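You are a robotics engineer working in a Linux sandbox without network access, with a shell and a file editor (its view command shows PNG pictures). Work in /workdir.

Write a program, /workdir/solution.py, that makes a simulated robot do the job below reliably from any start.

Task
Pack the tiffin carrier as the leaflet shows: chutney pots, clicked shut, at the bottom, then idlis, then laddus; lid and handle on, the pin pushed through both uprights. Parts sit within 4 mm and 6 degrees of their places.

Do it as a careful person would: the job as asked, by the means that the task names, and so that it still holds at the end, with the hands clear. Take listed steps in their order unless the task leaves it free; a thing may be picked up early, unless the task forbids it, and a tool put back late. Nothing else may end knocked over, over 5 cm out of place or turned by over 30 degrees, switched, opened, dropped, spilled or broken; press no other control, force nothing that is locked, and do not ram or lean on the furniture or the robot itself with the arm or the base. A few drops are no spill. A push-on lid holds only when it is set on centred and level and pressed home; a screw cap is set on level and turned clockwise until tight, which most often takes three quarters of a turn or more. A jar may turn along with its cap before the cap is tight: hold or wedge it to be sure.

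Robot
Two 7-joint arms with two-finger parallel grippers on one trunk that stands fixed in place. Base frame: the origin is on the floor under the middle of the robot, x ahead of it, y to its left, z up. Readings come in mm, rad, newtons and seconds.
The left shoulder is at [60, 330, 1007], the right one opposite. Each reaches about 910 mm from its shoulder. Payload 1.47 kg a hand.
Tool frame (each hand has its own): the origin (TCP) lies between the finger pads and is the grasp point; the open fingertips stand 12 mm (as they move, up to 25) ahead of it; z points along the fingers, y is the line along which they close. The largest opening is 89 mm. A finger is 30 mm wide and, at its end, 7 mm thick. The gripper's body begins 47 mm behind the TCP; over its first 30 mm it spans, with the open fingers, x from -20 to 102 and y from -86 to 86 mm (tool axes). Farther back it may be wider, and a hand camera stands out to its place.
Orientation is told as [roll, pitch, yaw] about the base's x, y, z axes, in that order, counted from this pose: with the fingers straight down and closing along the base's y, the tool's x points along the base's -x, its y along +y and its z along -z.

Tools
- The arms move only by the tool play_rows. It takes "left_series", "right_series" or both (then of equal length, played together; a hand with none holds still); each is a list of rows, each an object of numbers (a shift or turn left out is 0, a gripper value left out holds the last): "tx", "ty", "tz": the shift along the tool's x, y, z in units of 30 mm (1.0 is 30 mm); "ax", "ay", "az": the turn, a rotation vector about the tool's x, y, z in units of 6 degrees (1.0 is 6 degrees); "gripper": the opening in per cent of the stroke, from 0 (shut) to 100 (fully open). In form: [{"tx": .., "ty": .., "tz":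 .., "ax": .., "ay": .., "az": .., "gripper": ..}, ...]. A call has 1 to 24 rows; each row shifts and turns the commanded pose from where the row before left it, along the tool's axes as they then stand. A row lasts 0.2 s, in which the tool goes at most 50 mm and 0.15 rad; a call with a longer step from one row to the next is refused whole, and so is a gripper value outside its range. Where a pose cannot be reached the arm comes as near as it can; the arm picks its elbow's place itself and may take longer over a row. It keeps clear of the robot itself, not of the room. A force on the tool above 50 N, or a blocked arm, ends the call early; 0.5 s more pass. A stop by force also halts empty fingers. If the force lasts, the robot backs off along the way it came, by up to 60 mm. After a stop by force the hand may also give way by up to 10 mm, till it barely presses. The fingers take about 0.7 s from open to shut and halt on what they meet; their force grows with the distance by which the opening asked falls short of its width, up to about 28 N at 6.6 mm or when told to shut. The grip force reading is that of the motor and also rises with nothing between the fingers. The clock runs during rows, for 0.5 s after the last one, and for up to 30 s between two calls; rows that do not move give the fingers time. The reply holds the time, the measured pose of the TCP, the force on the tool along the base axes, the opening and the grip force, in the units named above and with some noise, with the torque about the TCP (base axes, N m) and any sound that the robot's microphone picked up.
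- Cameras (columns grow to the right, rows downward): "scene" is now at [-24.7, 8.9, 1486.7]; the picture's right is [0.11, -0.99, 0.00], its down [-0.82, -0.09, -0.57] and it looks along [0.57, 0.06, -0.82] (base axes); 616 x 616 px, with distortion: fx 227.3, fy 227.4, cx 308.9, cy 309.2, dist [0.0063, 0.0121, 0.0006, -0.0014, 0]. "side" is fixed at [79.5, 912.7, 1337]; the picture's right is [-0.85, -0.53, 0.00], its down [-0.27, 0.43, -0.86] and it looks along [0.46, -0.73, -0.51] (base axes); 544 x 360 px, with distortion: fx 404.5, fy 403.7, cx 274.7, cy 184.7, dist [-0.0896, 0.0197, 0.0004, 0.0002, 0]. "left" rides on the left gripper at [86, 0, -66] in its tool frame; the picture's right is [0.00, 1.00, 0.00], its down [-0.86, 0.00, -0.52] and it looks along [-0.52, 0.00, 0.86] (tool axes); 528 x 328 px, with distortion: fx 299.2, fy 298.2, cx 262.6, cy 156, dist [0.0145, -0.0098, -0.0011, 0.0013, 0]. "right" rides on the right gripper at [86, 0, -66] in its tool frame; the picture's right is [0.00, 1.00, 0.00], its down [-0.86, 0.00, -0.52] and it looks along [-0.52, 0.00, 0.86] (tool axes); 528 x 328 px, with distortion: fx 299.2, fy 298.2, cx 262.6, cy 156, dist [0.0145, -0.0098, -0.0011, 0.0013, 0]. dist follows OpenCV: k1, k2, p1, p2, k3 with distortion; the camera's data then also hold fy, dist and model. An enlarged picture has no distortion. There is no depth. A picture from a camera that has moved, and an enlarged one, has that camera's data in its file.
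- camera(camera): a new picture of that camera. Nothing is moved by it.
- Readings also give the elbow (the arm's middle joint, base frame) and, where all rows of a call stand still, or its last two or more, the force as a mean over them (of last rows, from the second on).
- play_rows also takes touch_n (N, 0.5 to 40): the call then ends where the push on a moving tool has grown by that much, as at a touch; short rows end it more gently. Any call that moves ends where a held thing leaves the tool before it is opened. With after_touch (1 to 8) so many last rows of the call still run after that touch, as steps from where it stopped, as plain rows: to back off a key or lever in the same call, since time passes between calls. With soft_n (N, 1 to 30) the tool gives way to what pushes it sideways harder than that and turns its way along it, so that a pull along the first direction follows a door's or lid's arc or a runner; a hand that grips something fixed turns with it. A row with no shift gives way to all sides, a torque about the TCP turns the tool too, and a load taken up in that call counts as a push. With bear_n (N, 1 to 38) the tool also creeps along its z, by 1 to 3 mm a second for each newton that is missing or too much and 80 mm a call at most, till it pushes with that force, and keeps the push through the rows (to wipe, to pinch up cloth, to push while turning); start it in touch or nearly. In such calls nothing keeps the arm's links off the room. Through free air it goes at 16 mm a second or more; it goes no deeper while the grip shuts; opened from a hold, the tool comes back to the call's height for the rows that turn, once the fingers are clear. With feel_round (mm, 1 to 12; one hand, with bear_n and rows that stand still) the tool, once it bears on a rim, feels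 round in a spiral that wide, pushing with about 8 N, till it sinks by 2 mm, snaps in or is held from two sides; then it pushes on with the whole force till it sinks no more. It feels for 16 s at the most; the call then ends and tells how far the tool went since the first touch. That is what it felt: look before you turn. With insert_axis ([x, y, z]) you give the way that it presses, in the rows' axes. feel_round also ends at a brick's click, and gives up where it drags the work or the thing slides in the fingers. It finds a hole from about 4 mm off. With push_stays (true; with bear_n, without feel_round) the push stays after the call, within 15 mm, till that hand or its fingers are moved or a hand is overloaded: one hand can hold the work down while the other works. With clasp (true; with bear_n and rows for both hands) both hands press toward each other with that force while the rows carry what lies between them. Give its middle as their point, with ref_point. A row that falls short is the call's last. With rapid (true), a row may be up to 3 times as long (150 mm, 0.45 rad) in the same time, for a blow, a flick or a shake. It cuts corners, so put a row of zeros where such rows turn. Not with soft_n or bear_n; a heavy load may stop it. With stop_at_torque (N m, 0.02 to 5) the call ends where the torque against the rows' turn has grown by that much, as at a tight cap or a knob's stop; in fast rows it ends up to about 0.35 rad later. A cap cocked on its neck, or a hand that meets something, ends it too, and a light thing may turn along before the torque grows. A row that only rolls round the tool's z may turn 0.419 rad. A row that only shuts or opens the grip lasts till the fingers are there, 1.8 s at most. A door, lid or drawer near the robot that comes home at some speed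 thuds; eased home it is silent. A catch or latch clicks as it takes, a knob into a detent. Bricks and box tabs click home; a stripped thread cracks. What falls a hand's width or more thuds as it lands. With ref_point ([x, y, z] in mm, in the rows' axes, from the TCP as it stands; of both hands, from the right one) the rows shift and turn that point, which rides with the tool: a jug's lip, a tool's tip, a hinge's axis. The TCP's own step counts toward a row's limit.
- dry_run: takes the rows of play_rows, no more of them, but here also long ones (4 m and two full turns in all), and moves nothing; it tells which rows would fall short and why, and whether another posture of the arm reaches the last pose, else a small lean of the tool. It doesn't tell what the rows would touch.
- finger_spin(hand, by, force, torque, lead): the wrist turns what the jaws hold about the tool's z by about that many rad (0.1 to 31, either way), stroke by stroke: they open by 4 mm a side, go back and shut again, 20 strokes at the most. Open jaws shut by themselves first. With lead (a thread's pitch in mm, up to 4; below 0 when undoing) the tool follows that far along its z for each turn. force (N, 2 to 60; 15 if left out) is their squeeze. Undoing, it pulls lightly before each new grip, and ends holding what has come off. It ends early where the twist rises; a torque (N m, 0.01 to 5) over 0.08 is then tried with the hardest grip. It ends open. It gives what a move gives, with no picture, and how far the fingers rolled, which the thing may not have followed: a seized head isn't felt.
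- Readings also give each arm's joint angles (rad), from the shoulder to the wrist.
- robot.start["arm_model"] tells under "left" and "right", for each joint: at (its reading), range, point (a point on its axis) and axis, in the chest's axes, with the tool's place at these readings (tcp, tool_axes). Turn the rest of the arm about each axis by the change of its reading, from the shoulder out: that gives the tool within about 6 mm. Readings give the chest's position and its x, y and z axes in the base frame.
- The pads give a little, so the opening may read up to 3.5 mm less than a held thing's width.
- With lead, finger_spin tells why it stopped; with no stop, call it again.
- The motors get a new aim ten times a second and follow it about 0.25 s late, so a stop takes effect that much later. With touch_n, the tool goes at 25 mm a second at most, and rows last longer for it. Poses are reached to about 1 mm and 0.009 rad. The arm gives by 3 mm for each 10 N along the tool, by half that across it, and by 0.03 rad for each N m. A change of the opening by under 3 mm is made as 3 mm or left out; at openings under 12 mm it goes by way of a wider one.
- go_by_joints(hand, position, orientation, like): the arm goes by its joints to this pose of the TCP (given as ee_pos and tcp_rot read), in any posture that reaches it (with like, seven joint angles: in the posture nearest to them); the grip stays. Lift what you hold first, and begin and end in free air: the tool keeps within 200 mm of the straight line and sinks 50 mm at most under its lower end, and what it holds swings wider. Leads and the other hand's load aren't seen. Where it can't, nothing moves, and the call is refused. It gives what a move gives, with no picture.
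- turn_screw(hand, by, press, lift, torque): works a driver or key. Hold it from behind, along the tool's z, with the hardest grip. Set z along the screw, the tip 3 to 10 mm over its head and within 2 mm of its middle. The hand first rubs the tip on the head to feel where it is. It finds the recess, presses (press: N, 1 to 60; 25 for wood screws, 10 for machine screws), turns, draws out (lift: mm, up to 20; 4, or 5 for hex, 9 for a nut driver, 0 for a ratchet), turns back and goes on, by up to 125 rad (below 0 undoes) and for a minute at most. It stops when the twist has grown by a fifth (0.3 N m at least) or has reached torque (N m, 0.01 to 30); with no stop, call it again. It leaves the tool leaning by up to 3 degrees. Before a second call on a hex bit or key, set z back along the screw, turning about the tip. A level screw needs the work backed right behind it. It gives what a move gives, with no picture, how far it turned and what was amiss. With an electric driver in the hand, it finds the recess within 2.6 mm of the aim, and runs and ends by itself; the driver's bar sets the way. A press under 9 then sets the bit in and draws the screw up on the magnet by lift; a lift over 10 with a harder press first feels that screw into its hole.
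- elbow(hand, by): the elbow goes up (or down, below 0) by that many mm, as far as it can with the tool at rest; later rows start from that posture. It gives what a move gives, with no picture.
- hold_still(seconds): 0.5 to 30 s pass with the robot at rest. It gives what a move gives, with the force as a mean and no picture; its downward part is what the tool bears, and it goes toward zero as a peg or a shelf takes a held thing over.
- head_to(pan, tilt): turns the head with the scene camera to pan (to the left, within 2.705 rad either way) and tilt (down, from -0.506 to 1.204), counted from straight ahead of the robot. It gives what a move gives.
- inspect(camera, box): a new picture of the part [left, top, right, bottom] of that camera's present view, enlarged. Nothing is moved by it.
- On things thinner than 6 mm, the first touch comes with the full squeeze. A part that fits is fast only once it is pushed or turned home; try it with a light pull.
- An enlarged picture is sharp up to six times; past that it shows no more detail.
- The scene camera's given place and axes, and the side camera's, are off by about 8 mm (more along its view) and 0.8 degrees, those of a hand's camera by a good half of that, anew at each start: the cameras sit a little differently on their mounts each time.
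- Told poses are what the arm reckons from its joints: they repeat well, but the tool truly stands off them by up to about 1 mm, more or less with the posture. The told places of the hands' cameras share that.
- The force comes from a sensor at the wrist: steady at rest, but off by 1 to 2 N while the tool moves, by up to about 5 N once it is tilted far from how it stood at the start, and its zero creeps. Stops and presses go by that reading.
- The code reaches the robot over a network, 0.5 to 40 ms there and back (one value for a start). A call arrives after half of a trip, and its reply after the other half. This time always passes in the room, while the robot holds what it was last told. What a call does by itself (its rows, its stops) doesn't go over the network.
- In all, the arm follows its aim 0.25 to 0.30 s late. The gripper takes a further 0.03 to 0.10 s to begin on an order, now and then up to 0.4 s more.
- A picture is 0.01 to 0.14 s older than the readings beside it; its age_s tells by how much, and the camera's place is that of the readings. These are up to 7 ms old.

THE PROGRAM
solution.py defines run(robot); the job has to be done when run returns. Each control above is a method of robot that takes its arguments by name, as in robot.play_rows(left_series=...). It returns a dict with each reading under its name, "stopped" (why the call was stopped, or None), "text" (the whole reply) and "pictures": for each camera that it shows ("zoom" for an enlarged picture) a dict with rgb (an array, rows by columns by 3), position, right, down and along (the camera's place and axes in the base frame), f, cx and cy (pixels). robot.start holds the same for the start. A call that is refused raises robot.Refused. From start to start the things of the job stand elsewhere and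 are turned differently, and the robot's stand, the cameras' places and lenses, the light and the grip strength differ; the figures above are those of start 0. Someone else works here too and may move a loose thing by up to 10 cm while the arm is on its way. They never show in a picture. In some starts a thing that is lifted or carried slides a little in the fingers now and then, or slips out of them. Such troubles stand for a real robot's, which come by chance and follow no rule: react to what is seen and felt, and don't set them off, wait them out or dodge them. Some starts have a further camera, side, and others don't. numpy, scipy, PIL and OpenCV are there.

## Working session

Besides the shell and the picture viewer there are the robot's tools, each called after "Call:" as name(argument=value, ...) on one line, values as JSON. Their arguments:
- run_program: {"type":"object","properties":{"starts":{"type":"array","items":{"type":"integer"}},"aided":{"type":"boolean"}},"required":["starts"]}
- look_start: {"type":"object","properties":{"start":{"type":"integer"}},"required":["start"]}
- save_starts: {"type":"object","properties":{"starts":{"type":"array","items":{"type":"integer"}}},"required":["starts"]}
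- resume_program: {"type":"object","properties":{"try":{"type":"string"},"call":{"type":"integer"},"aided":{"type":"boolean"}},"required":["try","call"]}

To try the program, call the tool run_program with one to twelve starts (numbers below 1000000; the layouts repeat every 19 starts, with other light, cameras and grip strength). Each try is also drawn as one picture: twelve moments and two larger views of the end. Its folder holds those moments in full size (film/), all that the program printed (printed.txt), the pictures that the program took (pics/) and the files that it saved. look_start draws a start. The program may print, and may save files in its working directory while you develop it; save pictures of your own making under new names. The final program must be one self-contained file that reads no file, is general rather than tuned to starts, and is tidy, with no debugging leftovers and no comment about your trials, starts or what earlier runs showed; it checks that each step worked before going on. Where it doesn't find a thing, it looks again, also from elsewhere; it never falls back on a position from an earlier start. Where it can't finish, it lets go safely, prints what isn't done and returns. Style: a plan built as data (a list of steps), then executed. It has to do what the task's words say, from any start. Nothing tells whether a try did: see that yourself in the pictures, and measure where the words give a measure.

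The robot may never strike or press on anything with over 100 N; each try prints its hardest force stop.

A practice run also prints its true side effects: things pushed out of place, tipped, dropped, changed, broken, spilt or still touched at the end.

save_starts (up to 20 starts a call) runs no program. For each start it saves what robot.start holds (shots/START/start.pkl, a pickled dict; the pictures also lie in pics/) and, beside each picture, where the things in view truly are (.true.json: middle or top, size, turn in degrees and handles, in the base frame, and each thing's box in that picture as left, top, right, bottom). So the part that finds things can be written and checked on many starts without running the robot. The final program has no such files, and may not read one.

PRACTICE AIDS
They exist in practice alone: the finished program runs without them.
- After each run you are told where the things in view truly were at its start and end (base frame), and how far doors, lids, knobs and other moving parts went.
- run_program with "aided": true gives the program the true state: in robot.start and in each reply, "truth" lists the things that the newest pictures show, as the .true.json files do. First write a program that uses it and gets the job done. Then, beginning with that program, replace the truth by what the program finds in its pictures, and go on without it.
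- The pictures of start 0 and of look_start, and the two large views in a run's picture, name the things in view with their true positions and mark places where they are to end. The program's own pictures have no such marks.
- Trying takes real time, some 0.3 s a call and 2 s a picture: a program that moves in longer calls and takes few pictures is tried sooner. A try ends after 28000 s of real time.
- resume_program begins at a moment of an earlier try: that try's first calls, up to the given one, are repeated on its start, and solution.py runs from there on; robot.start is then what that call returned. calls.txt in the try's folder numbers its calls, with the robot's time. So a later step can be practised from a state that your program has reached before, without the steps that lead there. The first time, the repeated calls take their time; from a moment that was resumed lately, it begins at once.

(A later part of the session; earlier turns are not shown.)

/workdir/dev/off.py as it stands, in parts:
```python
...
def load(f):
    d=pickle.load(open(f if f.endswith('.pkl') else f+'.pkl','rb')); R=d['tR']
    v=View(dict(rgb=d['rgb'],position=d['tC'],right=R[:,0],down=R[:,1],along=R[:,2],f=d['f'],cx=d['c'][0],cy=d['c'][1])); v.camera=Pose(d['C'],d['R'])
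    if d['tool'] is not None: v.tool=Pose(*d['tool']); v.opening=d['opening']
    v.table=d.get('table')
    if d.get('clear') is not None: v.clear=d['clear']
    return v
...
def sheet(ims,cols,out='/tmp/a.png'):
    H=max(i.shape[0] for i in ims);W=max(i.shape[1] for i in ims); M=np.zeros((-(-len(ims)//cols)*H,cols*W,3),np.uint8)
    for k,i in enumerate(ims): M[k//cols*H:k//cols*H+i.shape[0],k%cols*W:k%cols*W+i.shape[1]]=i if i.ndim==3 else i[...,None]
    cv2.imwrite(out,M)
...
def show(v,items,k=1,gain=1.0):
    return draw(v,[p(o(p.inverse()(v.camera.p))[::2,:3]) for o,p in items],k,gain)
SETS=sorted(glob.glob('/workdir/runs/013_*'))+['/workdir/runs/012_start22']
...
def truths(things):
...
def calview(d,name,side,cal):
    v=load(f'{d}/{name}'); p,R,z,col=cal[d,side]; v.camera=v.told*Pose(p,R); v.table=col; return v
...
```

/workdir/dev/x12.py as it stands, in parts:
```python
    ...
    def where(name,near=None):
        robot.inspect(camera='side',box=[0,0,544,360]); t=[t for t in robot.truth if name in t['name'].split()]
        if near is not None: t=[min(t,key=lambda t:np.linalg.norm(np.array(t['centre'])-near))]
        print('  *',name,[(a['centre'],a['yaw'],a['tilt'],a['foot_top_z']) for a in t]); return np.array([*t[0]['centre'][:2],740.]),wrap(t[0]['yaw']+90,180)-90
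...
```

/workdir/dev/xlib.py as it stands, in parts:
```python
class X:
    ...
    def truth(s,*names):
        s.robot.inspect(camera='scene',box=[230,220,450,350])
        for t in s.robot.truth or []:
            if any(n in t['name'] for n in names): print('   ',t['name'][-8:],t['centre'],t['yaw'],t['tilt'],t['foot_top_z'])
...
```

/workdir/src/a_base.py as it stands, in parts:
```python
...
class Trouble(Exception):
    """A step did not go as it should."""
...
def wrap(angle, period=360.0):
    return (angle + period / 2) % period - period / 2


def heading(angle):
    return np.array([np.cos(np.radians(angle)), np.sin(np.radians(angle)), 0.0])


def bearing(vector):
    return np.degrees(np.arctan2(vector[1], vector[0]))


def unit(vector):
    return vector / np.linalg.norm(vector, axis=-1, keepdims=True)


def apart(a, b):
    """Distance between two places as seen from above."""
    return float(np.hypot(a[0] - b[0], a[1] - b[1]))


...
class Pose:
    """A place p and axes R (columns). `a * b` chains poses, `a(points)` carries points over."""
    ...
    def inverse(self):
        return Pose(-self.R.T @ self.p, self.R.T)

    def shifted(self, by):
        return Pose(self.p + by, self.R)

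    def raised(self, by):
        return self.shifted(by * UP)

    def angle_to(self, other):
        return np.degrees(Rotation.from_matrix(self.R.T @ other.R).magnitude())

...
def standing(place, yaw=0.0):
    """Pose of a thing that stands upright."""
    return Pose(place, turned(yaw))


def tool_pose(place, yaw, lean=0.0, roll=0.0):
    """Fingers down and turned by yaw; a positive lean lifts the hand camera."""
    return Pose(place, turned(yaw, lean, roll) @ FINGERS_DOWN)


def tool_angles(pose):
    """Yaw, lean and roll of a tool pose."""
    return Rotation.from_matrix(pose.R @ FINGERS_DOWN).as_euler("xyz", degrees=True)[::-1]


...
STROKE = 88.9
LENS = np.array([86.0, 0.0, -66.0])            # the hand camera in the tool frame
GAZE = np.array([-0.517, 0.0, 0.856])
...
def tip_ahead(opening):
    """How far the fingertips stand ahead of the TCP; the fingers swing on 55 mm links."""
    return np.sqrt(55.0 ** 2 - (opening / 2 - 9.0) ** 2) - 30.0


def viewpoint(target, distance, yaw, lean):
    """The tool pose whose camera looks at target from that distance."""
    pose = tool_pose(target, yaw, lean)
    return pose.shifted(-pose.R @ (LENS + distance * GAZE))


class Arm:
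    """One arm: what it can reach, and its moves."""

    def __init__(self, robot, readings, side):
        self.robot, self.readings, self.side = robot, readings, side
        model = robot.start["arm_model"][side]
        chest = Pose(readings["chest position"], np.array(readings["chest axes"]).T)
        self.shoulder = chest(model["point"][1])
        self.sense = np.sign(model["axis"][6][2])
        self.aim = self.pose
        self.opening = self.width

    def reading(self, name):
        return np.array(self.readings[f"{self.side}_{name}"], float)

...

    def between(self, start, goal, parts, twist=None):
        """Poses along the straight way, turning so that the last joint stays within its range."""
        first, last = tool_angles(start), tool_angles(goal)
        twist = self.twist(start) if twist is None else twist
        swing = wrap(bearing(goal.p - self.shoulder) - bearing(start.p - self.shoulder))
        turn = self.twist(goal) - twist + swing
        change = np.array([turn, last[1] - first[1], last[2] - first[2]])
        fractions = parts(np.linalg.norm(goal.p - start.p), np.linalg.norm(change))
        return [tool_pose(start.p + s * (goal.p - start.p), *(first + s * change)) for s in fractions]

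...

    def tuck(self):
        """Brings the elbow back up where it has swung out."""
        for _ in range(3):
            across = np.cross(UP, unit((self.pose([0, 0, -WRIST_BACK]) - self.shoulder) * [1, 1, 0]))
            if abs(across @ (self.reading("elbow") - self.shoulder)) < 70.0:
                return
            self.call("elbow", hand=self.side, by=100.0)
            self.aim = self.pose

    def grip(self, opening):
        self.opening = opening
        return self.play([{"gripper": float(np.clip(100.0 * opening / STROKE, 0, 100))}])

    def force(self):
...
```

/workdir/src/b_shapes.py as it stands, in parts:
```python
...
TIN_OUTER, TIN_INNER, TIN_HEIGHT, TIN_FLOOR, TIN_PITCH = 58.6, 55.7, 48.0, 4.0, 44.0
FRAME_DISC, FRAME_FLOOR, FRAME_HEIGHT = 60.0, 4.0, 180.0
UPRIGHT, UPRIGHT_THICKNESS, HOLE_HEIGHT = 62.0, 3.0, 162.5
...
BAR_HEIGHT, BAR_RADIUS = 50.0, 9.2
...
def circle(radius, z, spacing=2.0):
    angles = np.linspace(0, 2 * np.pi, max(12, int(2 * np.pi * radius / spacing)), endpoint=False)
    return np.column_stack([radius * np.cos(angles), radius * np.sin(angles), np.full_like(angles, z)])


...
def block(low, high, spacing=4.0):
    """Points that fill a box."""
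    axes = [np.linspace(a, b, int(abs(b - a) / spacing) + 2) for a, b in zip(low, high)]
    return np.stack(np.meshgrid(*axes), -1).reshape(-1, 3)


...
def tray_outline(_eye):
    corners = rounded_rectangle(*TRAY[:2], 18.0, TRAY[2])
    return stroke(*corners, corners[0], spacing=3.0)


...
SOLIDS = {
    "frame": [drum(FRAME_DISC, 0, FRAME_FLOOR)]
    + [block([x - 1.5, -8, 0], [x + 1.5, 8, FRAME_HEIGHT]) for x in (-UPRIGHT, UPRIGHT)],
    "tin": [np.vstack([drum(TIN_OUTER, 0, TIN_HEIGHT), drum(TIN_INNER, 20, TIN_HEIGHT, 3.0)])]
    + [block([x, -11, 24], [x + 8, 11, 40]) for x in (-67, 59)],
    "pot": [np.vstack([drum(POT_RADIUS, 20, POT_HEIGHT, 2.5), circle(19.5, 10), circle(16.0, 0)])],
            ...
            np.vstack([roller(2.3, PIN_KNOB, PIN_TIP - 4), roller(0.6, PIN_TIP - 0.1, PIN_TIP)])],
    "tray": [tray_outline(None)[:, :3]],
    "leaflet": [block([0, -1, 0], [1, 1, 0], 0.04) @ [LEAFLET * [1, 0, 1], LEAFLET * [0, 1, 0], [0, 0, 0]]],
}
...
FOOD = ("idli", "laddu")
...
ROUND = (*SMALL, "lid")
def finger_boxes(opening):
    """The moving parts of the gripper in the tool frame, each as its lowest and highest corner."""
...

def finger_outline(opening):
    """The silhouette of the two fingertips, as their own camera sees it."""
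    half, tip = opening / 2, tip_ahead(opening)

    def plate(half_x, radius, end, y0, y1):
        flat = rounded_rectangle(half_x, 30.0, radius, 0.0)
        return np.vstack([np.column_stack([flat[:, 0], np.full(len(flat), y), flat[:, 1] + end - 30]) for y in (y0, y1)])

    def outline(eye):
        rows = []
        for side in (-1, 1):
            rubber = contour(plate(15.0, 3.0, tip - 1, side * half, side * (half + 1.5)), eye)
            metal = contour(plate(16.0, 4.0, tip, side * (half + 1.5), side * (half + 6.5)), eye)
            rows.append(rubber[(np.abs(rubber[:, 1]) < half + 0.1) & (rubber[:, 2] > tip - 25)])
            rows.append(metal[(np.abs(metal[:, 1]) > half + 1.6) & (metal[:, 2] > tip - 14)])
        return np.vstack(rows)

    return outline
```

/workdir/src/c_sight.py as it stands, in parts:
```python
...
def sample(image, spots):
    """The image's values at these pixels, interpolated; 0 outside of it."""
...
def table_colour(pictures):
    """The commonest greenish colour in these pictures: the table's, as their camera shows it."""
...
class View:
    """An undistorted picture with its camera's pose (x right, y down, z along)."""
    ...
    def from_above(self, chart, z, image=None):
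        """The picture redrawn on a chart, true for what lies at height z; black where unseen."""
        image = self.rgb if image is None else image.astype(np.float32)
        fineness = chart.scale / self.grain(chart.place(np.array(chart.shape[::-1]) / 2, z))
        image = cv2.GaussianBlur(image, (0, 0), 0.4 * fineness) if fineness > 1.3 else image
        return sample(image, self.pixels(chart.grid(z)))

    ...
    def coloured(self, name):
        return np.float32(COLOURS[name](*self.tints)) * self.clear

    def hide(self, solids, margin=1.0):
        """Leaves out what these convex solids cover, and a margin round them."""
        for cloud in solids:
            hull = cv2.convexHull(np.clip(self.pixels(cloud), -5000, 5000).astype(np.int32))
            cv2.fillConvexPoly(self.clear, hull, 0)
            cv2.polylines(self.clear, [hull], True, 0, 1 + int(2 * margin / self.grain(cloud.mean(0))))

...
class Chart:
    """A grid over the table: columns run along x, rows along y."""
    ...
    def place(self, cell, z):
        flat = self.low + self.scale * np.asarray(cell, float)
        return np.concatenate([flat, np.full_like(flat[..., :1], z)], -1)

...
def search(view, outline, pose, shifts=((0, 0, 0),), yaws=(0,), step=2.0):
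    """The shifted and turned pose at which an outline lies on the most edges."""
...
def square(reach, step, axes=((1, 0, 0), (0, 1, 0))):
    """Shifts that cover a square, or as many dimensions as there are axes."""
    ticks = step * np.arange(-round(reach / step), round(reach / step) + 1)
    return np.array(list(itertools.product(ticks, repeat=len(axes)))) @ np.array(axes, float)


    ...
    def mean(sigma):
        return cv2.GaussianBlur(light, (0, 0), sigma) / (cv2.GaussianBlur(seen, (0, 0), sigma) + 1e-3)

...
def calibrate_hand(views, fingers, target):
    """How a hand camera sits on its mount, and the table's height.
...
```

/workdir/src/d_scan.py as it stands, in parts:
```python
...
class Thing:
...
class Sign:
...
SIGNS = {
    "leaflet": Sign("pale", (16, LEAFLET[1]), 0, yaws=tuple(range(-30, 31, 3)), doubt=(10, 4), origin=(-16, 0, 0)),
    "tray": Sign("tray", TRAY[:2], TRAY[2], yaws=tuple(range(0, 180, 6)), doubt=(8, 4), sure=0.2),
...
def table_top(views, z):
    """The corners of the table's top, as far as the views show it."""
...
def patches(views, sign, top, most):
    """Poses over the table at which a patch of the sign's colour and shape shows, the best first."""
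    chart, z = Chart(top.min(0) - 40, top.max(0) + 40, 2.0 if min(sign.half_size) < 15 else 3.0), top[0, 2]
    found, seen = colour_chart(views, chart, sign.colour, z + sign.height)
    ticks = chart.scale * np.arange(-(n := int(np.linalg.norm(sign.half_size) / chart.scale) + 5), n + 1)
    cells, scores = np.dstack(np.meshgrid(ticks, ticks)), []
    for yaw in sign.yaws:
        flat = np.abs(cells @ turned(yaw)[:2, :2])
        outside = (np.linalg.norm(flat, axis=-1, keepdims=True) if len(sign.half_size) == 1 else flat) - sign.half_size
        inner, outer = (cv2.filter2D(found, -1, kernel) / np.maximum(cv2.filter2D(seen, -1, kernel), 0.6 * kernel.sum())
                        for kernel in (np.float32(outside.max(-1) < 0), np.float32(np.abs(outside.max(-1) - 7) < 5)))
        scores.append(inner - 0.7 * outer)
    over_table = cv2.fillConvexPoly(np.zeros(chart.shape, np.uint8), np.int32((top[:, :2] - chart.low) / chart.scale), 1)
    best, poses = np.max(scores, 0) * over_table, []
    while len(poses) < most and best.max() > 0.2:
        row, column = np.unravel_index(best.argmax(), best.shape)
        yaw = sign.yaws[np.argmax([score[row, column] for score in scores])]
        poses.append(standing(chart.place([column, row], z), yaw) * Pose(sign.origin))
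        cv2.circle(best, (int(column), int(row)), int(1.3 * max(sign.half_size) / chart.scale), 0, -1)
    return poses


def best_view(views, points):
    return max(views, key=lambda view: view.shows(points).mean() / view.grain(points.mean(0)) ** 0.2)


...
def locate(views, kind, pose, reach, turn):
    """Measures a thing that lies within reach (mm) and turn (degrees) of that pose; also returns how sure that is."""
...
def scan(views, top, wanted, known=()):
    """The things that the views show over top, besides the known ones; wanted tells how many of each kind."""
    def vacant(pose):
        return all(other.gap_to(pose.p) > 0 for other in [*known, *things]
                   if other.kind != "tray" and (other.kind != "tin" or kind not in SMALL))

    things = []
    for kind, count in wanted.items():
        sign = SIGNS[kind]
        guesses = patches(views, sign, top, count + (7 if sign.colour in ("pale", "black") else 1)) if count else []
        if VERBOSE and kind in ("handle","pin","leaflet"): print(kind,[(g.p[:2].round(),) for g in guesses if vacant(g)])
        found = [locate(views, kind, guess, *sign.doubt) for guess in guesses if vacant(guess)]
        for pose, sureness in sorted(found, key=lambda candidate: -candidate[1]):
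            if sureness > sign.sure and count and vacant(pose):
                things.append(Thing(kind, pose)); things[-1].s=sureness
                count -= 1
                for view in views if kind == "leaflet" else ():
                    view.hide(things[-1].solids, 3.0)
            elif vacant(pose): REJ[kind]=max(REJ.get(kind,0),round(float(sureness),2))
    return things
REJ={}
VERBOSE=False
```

```bash
cd /workdir && cat > /tmp/t6.py <<'E'
exec(open('/workdir/dev/off.py').read())
cal=pickle.load(open('/tmp/cal.pkl','rb')); ims=[]
d=SETS[1]; H=[calview(d,f'head{k}','scene',cal) for k in range(3)]; z=cal[d,'scene'][2]; top=table_top(H,z)
t=[p for k,p in truths(pickle.load(open(d+'/truth.pkl','rb'))) if k=='handle'][0]
for g in patches(H,SIGNS['handle'],top,8):
    p,s=locate(H,'handle',g,21,12); print(d[-2:],g.p-t.p,round(wrap(g.yaw-t.yaw,180)),p.p-t.p,round(s,2))
ch=Chart([250,-700],[900,0],1.3); ims+=[np.clip(H[0].from_above(ch,z+50)[:,:,::-1]*2.5,0,255).astype(np.uint8),(H[0].from_above(ch,z+50,H[0].coloured('black'))*255).astype(np.uint8)]
d=SETS[0]; H=[calview(d,f'head{k}','scene',cal) for k in range(3)]; z=cal[d,'scene'][2]; top=table_top(H,z)
for g in patches(H,SIGNS['leaflet'],top,3):
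    p,s=locate(H,'leaflet',g,10,4); print(g.p,g.yaw,p.p,p.yaw,s)
sheet(ims,4)
E
python3 /tmp/t6.py
```

```text
23 [-234.  1040.    -1.3] -42 [-227.8 1056.9   -1.3] 0.01
23 [-182.  1040.    -1.3] -42 [-170.4 1055.7   -1.3] 0.05
23 [-110.  1040.    -1.3] -42 [ -97.8 1056.2   -1.3] 0.05
23 [ -58.  1040.    -1.3] -42 [ -79.3 1056.3   -1.3] 0.04
23 [  94.  1042.    -1.3] -42 [  75.9 1057.4   -1.3] 0.03
23 [  26.  1042.    -1.3] -42 [  10.5 1057.    -1.3] 0.03
23 [ 184.  1042.    -1.3] -42 [ 178.5 1058.1   -1.3] 0.03
23 [ -18.  1040.    -1.3] -42 [  -6.5 1056.8   -1.3] 0.03
[868.  136.2 739.3] 3.0000000000000004 [866.7 135.8 739.3] 1.3569747406793367 0.5807555292994807
[ 508.8 -155.9  739.3] 18.0 [ 503.9 -147.3  739.3] 19.707495285749147 0.2333153748421547
[ 589.5 -422.1  739.3] 15.000000000000002 [ 593.7 -421.3  739.3] 17.116376254657506 0.24186943948510856
```

View /tmp/a.png

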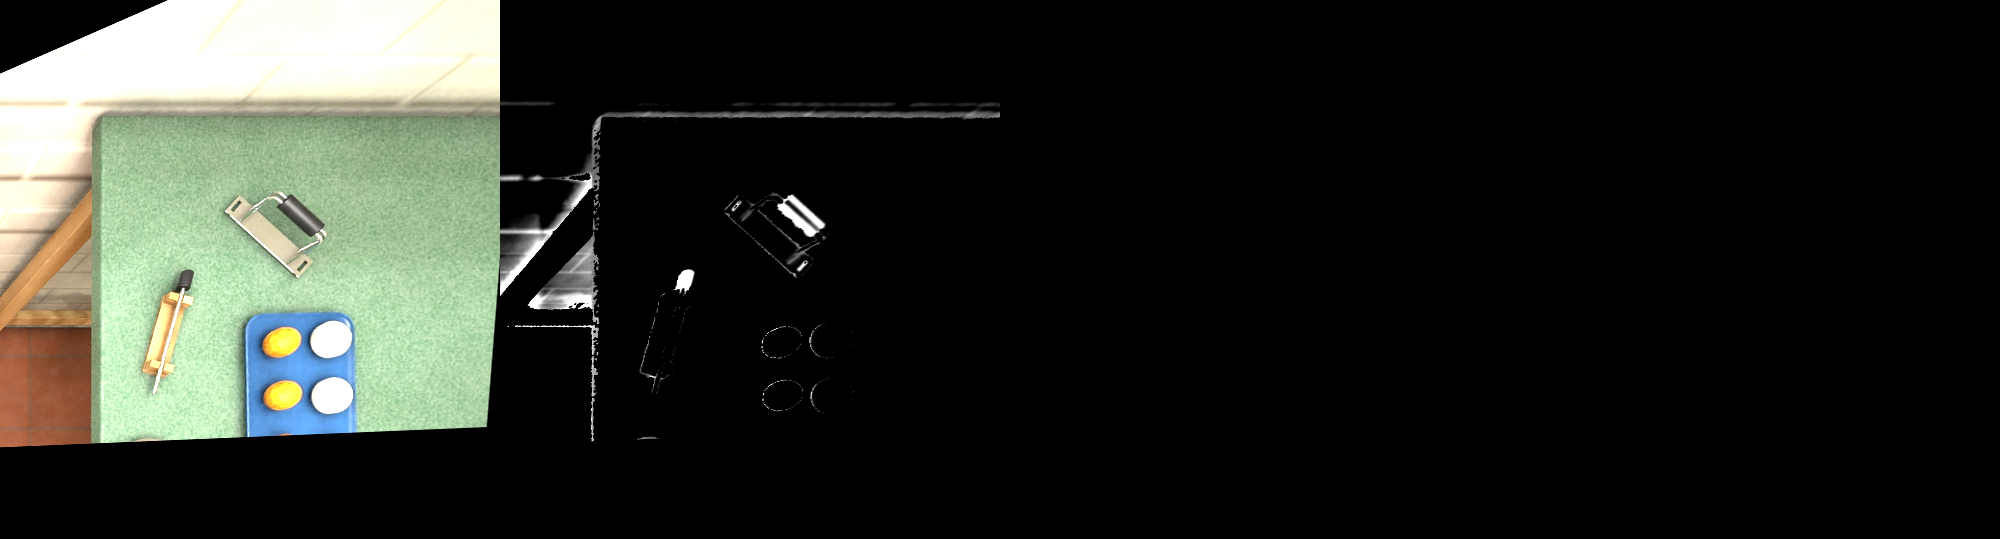

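```bash
cd /workdir && python3 - <<'E'
s=open('src/d_scan.py').read()
s=s.replace('''    best, poses = np.max(scores, 0) * over_table, []''','''    away_from_ends = cv2.erode(over_table, np.ones((1 + 2 * int(sign.height / chart.scale), 1)))
    best, poses = np.max(scores, 0) * away_from_ends, []''')
s=s.replace("origin=(-16, 0, 0)),","origin=(-16, 0, 0), sure=0.4),")
s=s.replace('''        if VERBOSE and kind in ("handle","pin","leaflet"): print(kind,[(g.p[:2].round(),) for g in guesses if vacant(g)])
''','').replace("VERBOSE=False\n","")
s=s.replace('count + (7 if','count + (5 if')
open('src/d_scan.py','w').write(s)
E
python3 /tmp/t5.py | cut -c1-110; grep -n "play_rows" runs/023_start0/log.txt | sed -n 1,14p | cut -c1-230; grep -h touch_n runs/01[04]_start0/log.txt | cut -c1-260 | head -12
```

```text
20 10.7 21 lea58 tra55 pot52 pot51 pot47 [] {'leaflet': 0.41, 'tin': 0.42, 'lid': 0.43, 'frame': 0.55, 'idli':
23 8.7 21 tra64 pot62 pot53 pot41 [] {'leaflet': 0.76, 'tin': 0.41, 'lid': 0.52, 'idli': 0.3}
25 8.4 21 tra38 tin69 pot59 pot46 pot40 pin61 [] {'leaflet': 0.35, 'tin': 0.42, 'lid': 0.45, 'idli': 0.33, 'pi
27 7.6 21 tra54 tin69 tin66 tin66 pot57 pot53 pot52 pin67 [] {'leaflet': 0.34, 'tin': 0.49, 'lid': 0.56, 'idli
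30 9.0 21 tra55 tin69 pot59 pot46 pot45 [] {'leaflet': 0.75, 'tin': 0.45, 'lid': 0.53, 'idli': 0.26}
32 8.0 21 tra42 tin67 tin58 fra69 pot51 pot48 pot41 han56 [] {'leaflet': 0.45, 'tin': 0.43, 'lid': 0.44, 'idli
34 7.8 21 tra55 tin67 tin66 lid61 pot50 pot49 pot44 han63 [] {'leaflet': 0.28, 'lid': 0.43, 'pin': 0.3}
35 5.5 21 tra47 pot55 pot52 pot48 han66 [] {'leaflet': 0.73, 'tin': 0.44, 'lid': 0.6, 'idli': 0.34, 'handle': 
36 11.2 21 tra51 pot49 pot47 pot46 [] {'leaflet': 0.31, 'tin': 0.39, 'lid': 0.31, 'idli': 0.31, 'pin': 0.26}
22 6.8 21 tra54 pot57 pot54 pot52 han66 pin64 [] {'tin': 0.31, 'lid': 0.45, 'handle': 0.34}
1:1 play_rows r 2 {} t 103.2 [734.8, -89.5, 820.4] [-164.2    9.9    0. ] F [0.1, 0.3, -0.1] w 57.1 0.0 q [15 52  8 67 -9 52  8] 
2:2 play_rows r 1 {} t 104.8 [734.5, -89.5, 859.2] [-164.2    9.9    0. ] F [0.4, -0.2, 0.4] w 57.1 0.0 q [15 49  8 65 -8 56  8] 
3:3 play_rows r 1 {} t 106.3 [735.8, -89.2, 861.6] [-163.8   10.    -0.5] F [0.3, 0.0, 0.4] w 57.1 0.0 q [14 49  9 65 -8 56  7] 
4:4 play_rows r 2 {} t 107.2 [734.1, -89.4, 797.2] [-163.7   10.2    0. ] F [0.2, 0.1, 0.3] w 57.1 0.0 q [15 53  8 69 -9 48  8] 
5:5 play_rows r 7 {'touch_n': 4} t 109.2 [734.0, -89.2, 771.9] [-163.7   10.1    0. ] F [0.4, 0.1, 0.5] w 57.1 0.0 q [15 56  7 69 -9 46  8] 
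6:6 play_rows r 4 {} t 110.7 [734.0, -89.2, 772.1] [-164.    10.1    0. ] F [0.3, -0.2, 1.0] w 46.8 2.7 q [15 56  7 69 -9 46  8] 
8:8 play_rows r 2 {} t 112.7 [733.5, -89.3, 821.9] [-164.    10.1    0. ] F [0.0, 0.1, -0.1] w 46.8 2.6 q [15 51  8 68 -8 51  8] 
9:9 play_rows r 7 {} t 114.6 [663.6, -109.6, 965.2] [-164.    10.1    0. ] F [0.2, -0.2, -0.1] w 46.8 3.2 q [13 27 10 85 -6 59  8] 
10:10 play_rows r 1 {} t 115.4 [663.9, -109.7, 965.1] [-164.    10.1    0. ] F [0.3, -0.2, 0.0] w 46.8 3.4 q [13 27 10 85 -6 59  8] 
11:11 play_rows r 7 {} t 117.3 [625.8, 57.7, 966.1] [-169.9    0.    -0.1] F [0.1, 0.0, -0.3] w 46.8 2.6 q [31 53 10 38 -8 89 27] 
13:13 play_rows r 5 {} t 118.9 [625.7, 56.6, 864.5] [-169.9    0.    -0.1] F [0.1, 0.1, 0.4] w 46.8 3.1 q [29 51 10 58 -8 71 28] 
14:14 play_rows r 11 {'touch_n': 2.5} t 121.7 [626.3, 58.4, 820.7] [-169.9    0.    -0.1] F [-0.2, -0.1, 1.6] w 46.8 3.8 q [29 54  9 61 -8 66 28] 
15:15 play_rows r 1 {} t 122.6 [626.2, 57.8, 820.2] [-169.9    0.    -0.1] F [0.0, -0.2, 0.3] w 50.4 0.0 q [29 54  9 61 -8 65 28] 
16:16 play_rows r 6 {} t 124.5 [625.8, 57.5, 964.6] [-169.9    0.    -0.2] F [0.6, -0.5, 0.5] w 50.4 0.1 q [31 53  9 38 -7 89 27] 
14 play_rows l 12 {'touch_n': 3} t 19.4 [532.3, 516.3, 763.5] [103.1  -0.1   0.1] F [0.1, -0.2, 0.8] w 78.0 0.1 q [   0   28  -21  120   16   36 -110] ["stopped in row 12 (left hand): the force on the tool changed by as much as was asked; the commanded pose no
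18 play_rows l 9 {'touch_n': 4} t 26.0 [476.5, 503.0, 788.0] [103.1  -0.1   0.1] F [0.3, 0.0, 0.3] w 29.5 0.1 q [   1   15  -23  133   10   34 -107] 
24 play_rows l 17 {'touch_n': 3} t 37.4 [574.6, 70.5, 907.6] [86.2  0.1  0. ] F [0.9, 0.1, -1.6] w 6.0 26.9 q [ 28  23  -2  96   1  60 -68] 
26 play_rows l 6 {'touch_n': 4} t 41.0 [574.8, 70.9, 792.2] [86.2  0.1 -0.2] F [0.2, 0.0, 0.4] w 6.0 27.3 q [ 28  33  -1 102   1  45 -68] ["stopped in row 6 (left hand): the force on the tool changed by as much as was asked; the commanded pose now lies on the 
34 play_rows l 8 {'touch_n': 4} t 52.9 [496.1, 87.2, 778.1] [175.9   0.1   0. ] F [0.1, 0.3, 0.0] w 61.9 0.1 q [ 35  23  -6 122   4  36  22] 
40 play_rows l 13 {'touch_n': 4} t 63.3 [660.0, 63.9, 786.6] [175.9   0.1   0.1] F [0.4, 0.0, 0.3] w 43.6 28.2 q [29 48 -7 76  7 56 16] ["stopped in row 13 (left hand): the force on the tool changed by as much as was asked; the commanded pose now lies on the r
47 play_rows l 8 {'touch_n': 4} t 76.0 [537.4, 180.0, 776.9] [-63.9   6.8  -0.1] F [-0.2, 0.3, 0.0] w 61.6 0.0 q [ 42  28 -24 116   9  44 129] 
53 play_rows l 13 {'touch_n': 4} t 86.3 [621.9, 89.2, 785.4] [-63.9   6.8  -0.1] F [0.3, 0.1, 0.2] w 44.4 27.7 q [ 41  46 -23  84  14  59 133] ["stopped in row 13 (left hand): the force on the tool changed by as much as was asked; the commanded pose now lies o
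61 play_rows l 8 {'touch_n': 4} t 102.7 [513.0, 307.4, 777.4] [55.8  7.  -0.1] F [0.2, 0.1, 0.5] w 61.9 0.1 q [  21   19  -20  128   19   39 -138] 
67 play_rows l 13 {'touch_n': 4} t 111.7 [616.9, 46.1, 828.6] [55.8  7.   0. ] F [0.6, 0.3, -0.9] w 43.9 28.3 q [  33   40  -11   84   17   59 -109] ["stopped in row 3 (left hand): the force on the tool changed by as much as was asked; the commanded pose now l
75 play_rows l 6 {'touch_n': 4} t 124.0 [443.0, 176.4, 763.4] [175.8   0.1  -0.2] F [0.1, 0.1, 0.2] w 66.0 0.1 q [ 41  13 -18 141   8  27  12] 
81 play_rows l 9 {'touch_n': 4} t 133.3 [659.9, 65.5, 815.4] [175.8   0.1   0. ] F [0.2, 0.0, 0.7] w 48.4 27.1 q [ 36  47 -18  75  15  60  12] ["stopped in row 4 (left hand): the force on the tool changed by as much as was asked; the commanded pose now lies on
```

```bash
cd /workdir && python3 - <<'E'
s=open('src/a_base.py').read()
i=s.index("    def between(self")
j=s.index("    def tuck(self)")
s=s[:i]+'''    def within_reach(self, pose):
        """The pose, drawn toward the shoulder as far as the arm's length demands."""
        inward = unit((self.shoulder - pose.p) * [1, 1, 0])
        drawn = (pose.shifted(by * inward) for by in range(0, 120, 3))
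        return next((nearer for nearer in drawn if self.slack(nearer) > 2.0), pose)

    def between(self, start, goal, speed, twist):
        """Rows along the straight way, gentle at both ends, that turn the last joint within its range."""
        first, last = tool_angles(start), tool_angles(goal)
        swing = wrap(bearing(goal.p - self.shoulder) - bearing(start.p - self.shoulder))
        change = np.array([self.twist(goal) - twist + swing, last[1] - first[1], last[2] - first[2]])
        rows = max(np.linalg.norm(goal.p - start.p) / (0.2 * speed), np.linalg.norm(change) / min(7.5, speed / 18.0))
        return [tool_pose(start.p + s * (goal.p - start.p), *(first + s * change)) for s in gently(rows)]

    def route(self, *goals, speed=200.0):
        """Rows that lead from goal to goal in straight lines."""
        joint = self.sense * np.degrees(self.reading("joint angles")[6])
        rows, twist = [self.aim], joint + wrap(self.twist(self.aim) - joint)
        for goal in goals:
            rows += self.between(rows[-1], goal, speed, twist)
            twist = self.twist(goal)
        return rows[1:]

    def call(self, control, **arguments):
        try:
            reply = getattr(self.robot, control)(**arguments)
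        except self.robot.Refused as refusal:
            raise Trouble(f"{control} was refused: {refusal}") from refusal
        self.readings.update(reply)
        return reply

    def play(self, rows, **options):
        return self.call("play_rows", **{f"{self.side}_series": rows}, **options)

    def follow(self, poses, opening=None, **options):
        """Goes through the poses, one a row. Returns why it stopped early, or None."""
        while poses:
            batch, rows = poses[:24], []
            for before, after in zip([self.aim] + batch, batch):
                step = before.inverse() * after
                turn = Rotation.from_matrix(step.R).as_rotvec(degrees=True)
                values = map(float, [*(step.p / 30.0), *(turn / 6.0)])
                rows.append(dict(zip(("tx", "ty", "tz", "ax", "ay", "az"), values)))
            if opening is not None:
                rows[0]["gripper"], opening = per_cent(opening), None
            stopped = self.play(rows, **options)["stopped"]
            goal, now = batch[-1], self.pose
            off, askew = np.linalg.norm(now.p - goal.p), now.angle_to(goal)
            drift = Rotation.from_matrix(goal.R.T @ now.R).as_rotvec()
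            trust = 1.0 if askew > 1.0 else 0.35
            self.aim = Pose(now.p, goal.R @ Rotation.from_rotvec(trust * drift).as_matrix())
            if stopped and "left the tool" in stopped and self.squeeze > 0.7 and self.width > 2.0:
                poses = poses[1 + int(np.argmin([np.linalg.norm(p.p - now.p) + 5 * p.angle_to(now) for p in batch])):]
            elif stopped or off > 8.0 or askew > 3.0:
                return stopped or "the arm fell short"
            else:
                poses = poses[24:]
        return None

    def drive(self, poses, opening=None):
        """A move that is expected to meet nothing."""
        stopped = self.follow(poses, opening)
        if stopped:
            raise Trouble(f"the {self.side} hand was stopped on its way: {stopped}")

    def go(self, *goals, speed=200.0, opening=None):
        self.drive(self.route(*goals, speed=speed), opening)

    def settle(self, goal):
        """Goes to a pose nearby, as exactly as the arm can."""
        for _ in range(3):
            if np.linalg.norm(self.pose.p - goal.p) < 0.5 and self.pose.angle_to(goal) < 0.3:
                return
            self.go(goal, speed=60.0)

    def feel(self, goal, force=4.0, beyond=0.0):
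        """Goes straight to a pose, and that far beyond it, till it touches. Returns how far short it stayed."""
        way = unit(goal.p - self.aim.p)
        near = goal.shifted(-way * min(5.0, 0.8 * np.linalg.norm(goal.p - self.aim.p)))
        last = [near.shifted(s * (goal.p + beyond * way - near.p)) for s in np.linspace(0, 1, 4 + int(beyond / 1.5))[1:]]
        stopped = self.follow(self.route(near, speed=50.0) + last, touch_n=force)
        if stopped and "as much as was asked" not in stopped:
            raise Trouble(f"the {self.side} hand was stopped: {stopped}")
        return float((goal.p - self.pose.p) @ way)

'''+s[j:]
s=s.replace('''    def grip(self, opening):
        self.opening = opening
        return self.play([{"gripper": float(np.clip(100.0 * opening / STROKE, 0, 100))}])
''','''    def grip(self, opening, wait=0):
        self.play([{"gripper": per_cent(opening)}] + [{}] * wait)
''').replace("        self.opening = self.width\n","")
s=s.replace('''class Arm:''','''def per_cent(opening):
    return float(np.clip(100.0 * opening / STROKE, 0, 100))


def gently(rows):
    """The shares of a way at which its rows end, with shorter rows at the start and at the end."""
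    count = max(1, int(np.ceil(rows)))
    steps = np.ones(count) if count < 2 else np.array([0.4, 0.8] + [1.0] * (count - 2) + [0.8, 0.4])
    return np.cumsum(steps) / steps.sum()


class Arm:''')
open('src/a_base.py','w').write(s)

s=open('src/b_shapes.py').read()
s=s.replace('''def finger_outline(opening):''','''BODY_BOXES = np.array([                        # the rest of the hand: body, flange, camera, its stalk, cable box
    [[-24, -52, -70], [29.5, 52, -49]], [[-27, -50, -90], [31, 50, -70]], [[-32, -48, -115], [33.5, 48, -90]],
    [[-38, -46, -290], [38, 46, -115]], [[72, -15, -104], [110, 15, -65]], [[33, -12, -130], [85, 12, -88]],
    [[-59, -16, -120], [-33, 16, -83]]])


def finger_outline(opening):''')
s=s.replace('''    "tray": [tray_outline(None)[:, :3]],''','''    "tray": [tray_outline(None)[:, :3]],
    "wall": [block([-400, 0, 0], [400, 0, 420], 12.0)],''')
open('src/b_shapes.py','w').write(s)
E
cat > src/e_world.py <<'E'
# ---------------------------------------------------------------- the cameras and what they have seen

TABLE_HEIGHT = 740.0                           # a first guess; the calibration measures it
HEAD_TURN = {"pan": 0.1, "tilt": 0.95}
HEAD_STRIPS = ((-660, -160), (-220, 300), (240, 760))
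CALIBRATION_LOOKS = ((380, 60, 0), (370, 60, 20), (370, 180, 20), (390, 180, 0), (370, 300, 20), (380, 300, 0))
CAMERA_AXES = np.column_stack([[0.0, 1.0, 0.0], np.cross(GAZE, [0.0, 1.0, 0.0]), GAZE])


class Eyes:
    """Takes enlarged pictures, and knows how each camera sits and how it shows the table."""

    def __init__(self, robot):
        self.robot, self.lenses = robot, dict(robot.start["pictures"])
        self.mounting, self.tint, self.head = {}, {}, None

    def take(self, camera, box=None):
        rows, columns = self.lenses[camera]["rgb"].shape[:2]
        box = [0, 0, columns, rows] if box is None else [int(round(side)) for side in box]
        picture = self.robot.inspect(camera=camera, box=box)["pictures"]["zoom"]
        return View(picture, self.mounting.get(camera), self.tint.get(camera))

    def frame_on(self, camera, where, points):
        """A picture that just holds the points, by the camera that stands at that pose."""
        lens = self.lenses[camera]
        size = np.array(lens["rgb"].shape[1::-1], float)
        local = where.inverse()(points)
        spots = np.array([lens["cx"], lens["cy"]]) + lens["f"] * local[:, :2] / np.maximum(local[:, 2:], 1.0)
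        low, high = np.clip(spots.min(0), 0, size), np.clip(spots.max(0), 0, size)
        half = size * np.clip(((high - low) / size).max(), 1 / 6, 1.0) / 2
        middle = np.clip((low + high) / 2, half, size - half)
        return self.take(camera, [*(middle - half), *(middle + half)])

    def by_head(self):
        """The table from the head, in three pictures."""
        if self.head is None:
            self.robot.head_to(**HEAD_TURN)
            self.head = self.take("scene").told
        return [self.frame_on("scene", self.head, block([230, y0, TABLE_HEIGHT], [930, y1, TABLE_HEIGHT], 400))
                for y0, y1 in HEAD_STRIPS]

    def by_hand(self, arm, points=None, box=None):
        """A hand camera's picture of the points, or of a box of its view, with the fingers left out."""
        camera = arm.pose * Pose(LENS, CAMERA_AXES) * self.mounting.get(arm.side, Pose([0, 0, 0]))
        view = self.take(arm.side, box) if points is None else self.frame_on(arm.side, camera, points)
        view.tool, view.opening = arm.pose, arm.width
        if box is None:
            view.hide([view.tool(block(*corners, 100)) for corners in finger_boxes(arm.width)], 0.5)
        return view

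    def learn_tint(self, camera, views):
        self.tint[camera] = table_colour([view.rgb for view in views])
        for view in views:
            view.table = self.tint[camera]

    def calibrate(self, arm, target):
        """Calibrates an arm's camera over a spot of the table. Returns the views and the table's height."""
        views, fingers = [], None
        for distance, yaw, lean in CALIBRATION_LOOKS[::1 if arm.twist(arm.pose) < 0 else -1]:
            arm.go(viewpoint(target, distance, yaw, lean), opening=60.0)
            arm.tuck()
            views.append(self.by_hand(arm, box=[44, 0, 484, 273]))
            fingers = fingers or self.by_hand(arm, box=[114, 140, 414, 328])
        self.learn_tint(arm.side, views)
        self.mounting[arm.side], height = calibrate_hand(views, fingers, target)
        return views, height


def surround(clouds, margin):
    """The points of these clouds, spread out by a margin."""
    points = np.vstack(clouds)[::7]
    return np.vstack([points + margin * heading(angle) for angle in range(0, 360, 60)])


class World:
    """The table and the things on it."""

    def __init__(self, top):
        self.top, self.things = top, []
        self.wall = Thing("wall", standing([600, top[:, 1].min() + 5.0, self.z]))

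    @property
    def z(self):
        return self.top[0, 2]

    def loose(self, kind):
        return [thing for thing in self.things if thing.kind == kind and not thing.packed]

    def packed(self, *kinds):
        return [thing for thing in self.things if thing.packed and (not kinds or thing.kind in kinds)]

    @property
    def frame(self):
        return self.packed("frame")[0]

    @property
    def tier(self):
        """The uppermost of the frame, the tins in it and the lid."""
        return max(self.packed("frame", "tin", "lid"), key=lambda thing: thing.pose.p[2])

    @property
    def missing(self):
        """How many of each kind are not accounted for."""
        return {kind: sign.count - sum(thing.kind == kind for thing in self.things) for kind, sign in SIGNS.items()}

    @property
    def skyline(self):
        return self.z + (FRAME_HEIGHT + 34.0 if self.packed("handle") else FRAME_HEIGHT)

    def obstacles(self, but=None):
        return [np.vstack(thing.solids) for thing in [*self.things, self.wall] if thing is not but]

    def move_carrier(self, thing, pose):
        """Notes that a packed thing is now at that pose, and all others with it."""
        change = pose * thing.pose.inverse()
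        for other in self.packed():
            other.pose = change * other.pose

    def measure_carrier(self, views, reach=6.0, turn=4.0):
        """Measures the carrier by its uppermost tier and its uprights. Returns whether it was there."""
        tier, frame = self.tier, self.frame
        outline = {"frame": disc_outline, "tin": rim_outline, "lid": lid_outline}[tier.kind]
        view = best_view(views, tier.pose(circle(TIN_OUTER, 0)))
        pose = search(view, outline, tier.pose, square(reach, 1.5 if reach < 20 else 3.0), step=1.5 if reach < 20 else 3.0)
        pose, support, share = fit(views, outline, pose, UNTURNED)
        if support < 0.45 or share * len(views) < 0.15:
            return False
        self.move_carrier(tier, pose)
        above = FRAME_FLOOR if tier is frame else pose.p[2] - self.z + (TIN_HEIGHT if tier.kind == "tin" else 6.0)
        outline = functools.partial(upright_outline, above=above)
        pose = search(view, outline, frame.pose, yaws=np.arange(-turn, turn + 0.1, 1.0), step=1.5)
        play = 0.01 if tier is frame else 1.0
        pose, support, share = fit(views, outline, pose, (play, play, 0, 0, 0, 3), reach=2.0)
        if support > 0.3 and share * len(views) > 0.25:
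            self.move_carrier(frame, Pose(frame.pose.p, pose.R))
            frame.pose = pose
        return True

    def take_in(self, views, top=None):
        """Adds the missing things that the views show."""
        for view in views:
            for thing in self.packed() + self.loose("leaflet"):
                view.hide([np.vstack(thing.solids)] if thing.kind == "leaflet" else thing.solids, 2.0)
        for thing in scan(views, self.top if top is None else top, self.missing, self.things):
            thing.packed = thing.kind == "frame"
            self.things.append(thing)
        for tray, thing in itertools.product(self.loose("tray"), self.things):
            if thing.kind in FOOD and not thing.packed:
                thing.pose = Pose(thing.pose.p, tray.pose.R)

    def room_chart(self, but):
        """A chart of how far each spot of the table lies from its edge and from all things but these."""
        chart = Chart(self.top.min(0) - 10, self.top.max(0) + 10, 2.0)
        free = cv2.fillConvexPoly(np.zeros(chart.shape, np.uint8), np.int32((self.top[:, :2] - chart.low) / 2.0), 1)
        for thing in self.things:
            if thing not in but:
                cv2.fillConvexPoly(free, np.int32(np.round((thing.footprint - chart.low) / 2.0)), 0)
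        room = 2.0 * cv2.distanceTransform(free, cv2.DIST_L2, 5)
        return lambda places: sample(room, (np.asarray(places)[..., :2] - chart.low) / 2.0)
E
cat > src/f_plan.py <<'E'
# ---------------------------------------------------------------- planning grasps

LIFT = 55.0                                    # every grasp is entered and left by this much of straight way
EASY_REACH = 620.0                             # from a shoulder, seen from above
CARRIER_YAW = -90.0                            # the pin then goes in from the right
ALL_ROUND = tuple(range(0, 360, 15))


@dataclass(frozen=True)
class Grip:
    """How a kind of thing is held."""
    width: float
    height: float                              # of the grasp point, over the thing's origin
    tips: float                                # how far the fingertips reach past the grasp point
    stations: tuple = ((0, 0, 0),)             # x and y of the grasp point, and the tool's yaw
    spins: tuple = ALL_ROUND                   # turns that leave the thing as it was
    leans: tuple = (0, -4, 4, -8, 8, -12, 12, -16, 16, -22, 22)
    rolls: tuple = (0,)
    shifts: tuple = (0,)                       # of the fingers along their own width
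    ground: float = -99.0                      # the fingertips' corners stay above this height
    room: float = 16.0                         # the fingers come down this much wider than the thing
    release: float = 16.0                      # and let go this much wider

    def holds(self):
        """The ways to hold the thing, as the tool's pose in the thing's frame."""
        for (x, y, yaw), lean, roll, shift in itertools.product(self.stations, self.leans, self.rolls, self.shifts):
            hold = tool_pose([x, y, self.height], yaw, lean, roll) * Pose([shift, 0, self.tips - tip_ahead(self.width)])
            lowest = hold([[-12, 0, tip_ahead(self.width)], [12, 0, tip_ahead(self.width)]])[:, 2].min()
            yield hold.raised(max(0.0, self.ground - lowest))


RIM_STATIONS = tuple((*(57.2 * heading(azimuth))[:2], azimuth + side) for azimuth in range(60, 121, 15) for side in (-90, 90))
GRIPS = {
    "frame": Grip(3, 162, 14, ((UPRIGHT, 0, 90), (UPRIGHT, 0, -90)), (0, 180), (0, -10, 10, -20, 20), room=26),
    "tin": Grip(6, 36, 12, RIM_STATIONS, (0, 180), (0, -10, 10, -20, 20), room=22),
    "pot": Grip(44, 22, 8, shifts=(-2, 2), release=5),
    "cap": Grip(49, 4, 3, shifts=(-2, 2), ground=0.8, room=14, release=4.5),
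    "idli": Grip(48, 13, 7, spins=tuple(range(0, 360, 36)), shifts=(-2, 2), ground=4, room=9, release=4),
    "laddu": Grip(38, 17, 7, spins=tuple(range(0, 360, 36)), shifts=(-4, 4), room=10, release=4),
    "lid": Grip(48, 15, 3.5, leans=(0, -6, 6, -12, 12), ground=10),
    "handle": Grip(18, BAR_HEIGHT, 15, spins=(0, 180), leans=(0, -10, 10), rolls=(0, -10, 10, -20, 20), room=20),
    "pin": Grip(16, 0, 10, ((-5, 0, 180),), (0,), (0, -10, 10), (0, -10, 10), room=18, release=12),
}


@dataclass
class Move:
    """One thing's way from where it is to a place."""
    arm: Arm
    thing: Thing
    grasp: Pose                                # the tool in the thing's frame
    spin: Pose                                 # the thing in the frame of its place
    cost: float


def clearance(tool, boxes, cloud):
    """How far the points stay from these boxes of the tool frame; below 0 some lie inside."""
    local = (cloud - tool.p) @ tool.R
    local = local[np.all((local > boxes[:, 0].min(0) - 15) & (local < boxes[:, 1].max(0) + 15), 1)].astype(np.float32)
    if len(local) == 0:
        return 15.0
    outside = np.abs(local[:, None] - np.float32(boxes.mean(1))) - np.float32(boxes[:, 1] - boxes[:, 0]) / 2
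    return float((np.sqrt(np.sum(np.maximum(outside, 0) ** 2, -1)) + np.minimum(outside.max(-1), 0)).min())


def hand_boxes(opening):
    return np.vstack([finger_boxes(opening), BODY_BOXES])


def cruising(world, tool, load=None):
    """The tool's pose raised till the fingers, and a load given in the tool frame, pass over everything."""
    points = block([-16, -40, 0], [16, 40, 25], 100) if load is None else np.vstack([load, [0, 0, 25]])
    return tool.raised(world.skyline + 13.0 - tool(points)[:, 2].min())


def station_cost(world, arm, tool, opening, load, obstacles):
    """How awkward it is to come down to a tool pose with that load; infinite where it cannot be done."""
    slack = min(arm.slack(tool), arm.slack(tool.raised(LIFT)))
    if slack < 1.0:
        return np.inf
    boxes, high = hand_boxes(opening), cruising(world, tool, load)
    gaps = [clearance(tool, boxes, cloud) for cloud in obstacles]
    inward = arm.within_reach(high).p - high.p
    if inward.any():
        boxes = np.vstack([boxes, [[load.min(0), load.max(0)]]])
        gaps += [clearance(tool.raised(LIFT + 10).shifted(inward), boxes, cloud) - 3.0 for cloud in obstacles]
    if min(gaps, default=1.0) < -0.5:
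        return np.inf
    return 40.0 / (slack + 5.0) + 0.02 * np.linalg.norm(inward) + sum(max(0.0, 8.0 / (gap + 1.0) - 0.5) for gap in gaps)


def plan_move(world, arms, thing, place, spins=None):
    """The least awkward way to bring a thing to a place in one grasp, or None."""
    def near(pose):
        return [cloud for cloud in (c[np.linalg.norm((c - pose.p)[:, :2], axis=1) < 230] for c in others) if len(cloud)]

    def cheapest(arm, pose, turns, opening, obstacles):
        poses = [standing([0, 0, 0], turn) for turn in turns]
        costs = [station_cost(world, arm, pose * turn * hold, opening, load, obstacles) for turn in poses]
        return min(costs), poses[int(np.argmin(costs))]

    grip, best = GRIPS[thing.kind], None
    others = world.obstacles(but=thing)
    at_pick, at_place = near(thing.pose), near(place)
    spins = spins or (ALL_ROUND if thing.kind in ROUND else grip.spins)
    for hold, arm in itertools.product(grip.holds(), arms):
        cost = 0.08 * hold.tilt + 0.01 * max(0.0, apart(thing.pose.p, arm.shoulder) - 500.0)
        if best and cost > best.cost or max(apart(pose.p, arm.shoulder) for pose in (thing.pose, place)) > 880:
            continue
        load = hold.inverse()(np.vstack(SOLIDS[thing.kind])[::5])
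        placing, to = cheapest(arm, place, spins, grip.width + grip.release, at_place)
        if cost + placing < (best.cost if best else np.inf):
            picking, at = cheapest(arm, thing.pose, grip.spins, grip.width + grip.room, at_pick)
            if cost + placing + picking < (best.cost if best else np.inf):
                best = Move(arm, thing, at * hold, to * at.inverse(), cost + placing + picking)
    return best


def free_spots(world, arms, thing):
    """Places on the table where a thing could be set down to be taken anew, the best first."""
    places = world.frame.pose.p + square(300, 20)
    room = world.room_chart([thing])(places) - np.linalg.norm(np.vstack(SOLIDS[thing.kind])[:, :2], axis=1).max()
    stretch = np.array([max(apart(place, arm.shoulder) for arm in arms) for place in places])
    costs = np.maximum(stretch - EASY_REACH, 0) + 3 * np.maximum(30 - room, 0) + 0.1 * np.linalg.norm(places - thing.pose.p, axis=1)
    return [standing(places[k], CARRIER_YAW) for k in np.argsort(costs) if room[k] > 8.0]


def carrier_spot(world, arms):
    """Where the carrier should stand for both hands to work on it; the way there has to be free."""
    start = world.frame.pose.p
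    room = world.room_chart(world.packed())
    places = start + square(200, 5)
    ways = start + np.linspace(0, 1, 25)[:, None, None] * (places - start)
    radius = 68.0 if world.packed("tin") else 64.5
    free = room(ways).min(0) >= min(radius + 4.0, room(start[None])[0] - 0.5)
    costs = sum(np.maximum(np.linalg.norm((places - arm.shoulder)[:, :2], axis=1) - EASY_REACH, 0) ** 2 / 50 for arm in arms)
    costs += np.maximum(radius + 25 - room(places), 0) ** 2 / 20 + 0.05 * np.linalg.norm(places - start, axis=1)
    costs[len(places) // 2] -= 12.0
    return standing(places[np.where(free, costs, np.inf).argmin()], CARRIER_YAW)


def plan_carry(world, arms, goal):
    """The arm, its hold on an upright, and the carrier's poses on the way to goal; or None."""
    start, grip, best = world.frame.pose, GRIPS["frame"], (np.inf, None)
    obstacles = [np.vstack(thing.solids) for thing in world.things if not thing.packed]
    for turn in (wrap(goal.yaw - start.yaw, 180), wrap(goal.yaw - start.yaw + 180, 360)):
        rows = max(np.linalg.norm(goal.p - start.p) / 10.0, abs(turn) / 4.0)
        way = [standing(start.p + s * (goal.p - start.p), start.yaw + s * turn) for s in [0, *gently(rows)]]
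        for arm, hold, spin in itertools.product(arms, grip.holds(), grip.spins):
            hold = standing([0, 0, 0], spin) * hold
            tools = [pose * hold for pose in way]
            slack = min(arm.slack(tool) for tool in [*tools[::2], tools[0].raised(40), tools[-1].raised(40)])
            cost = 40.0 / (slack + 5.0) + 0.15 * hold.tilt + 0.01 * abs(turn) if slack > 1.0 else np.inf
            if cost < best[0] and min(clearance(tool, hand_boxes(30), c) for tool in tools[::3] for c in obstacles) > 8.0:
                best = (cost, (arm, hold, way))
    return best[1]
E
```

```text
(no output)
```

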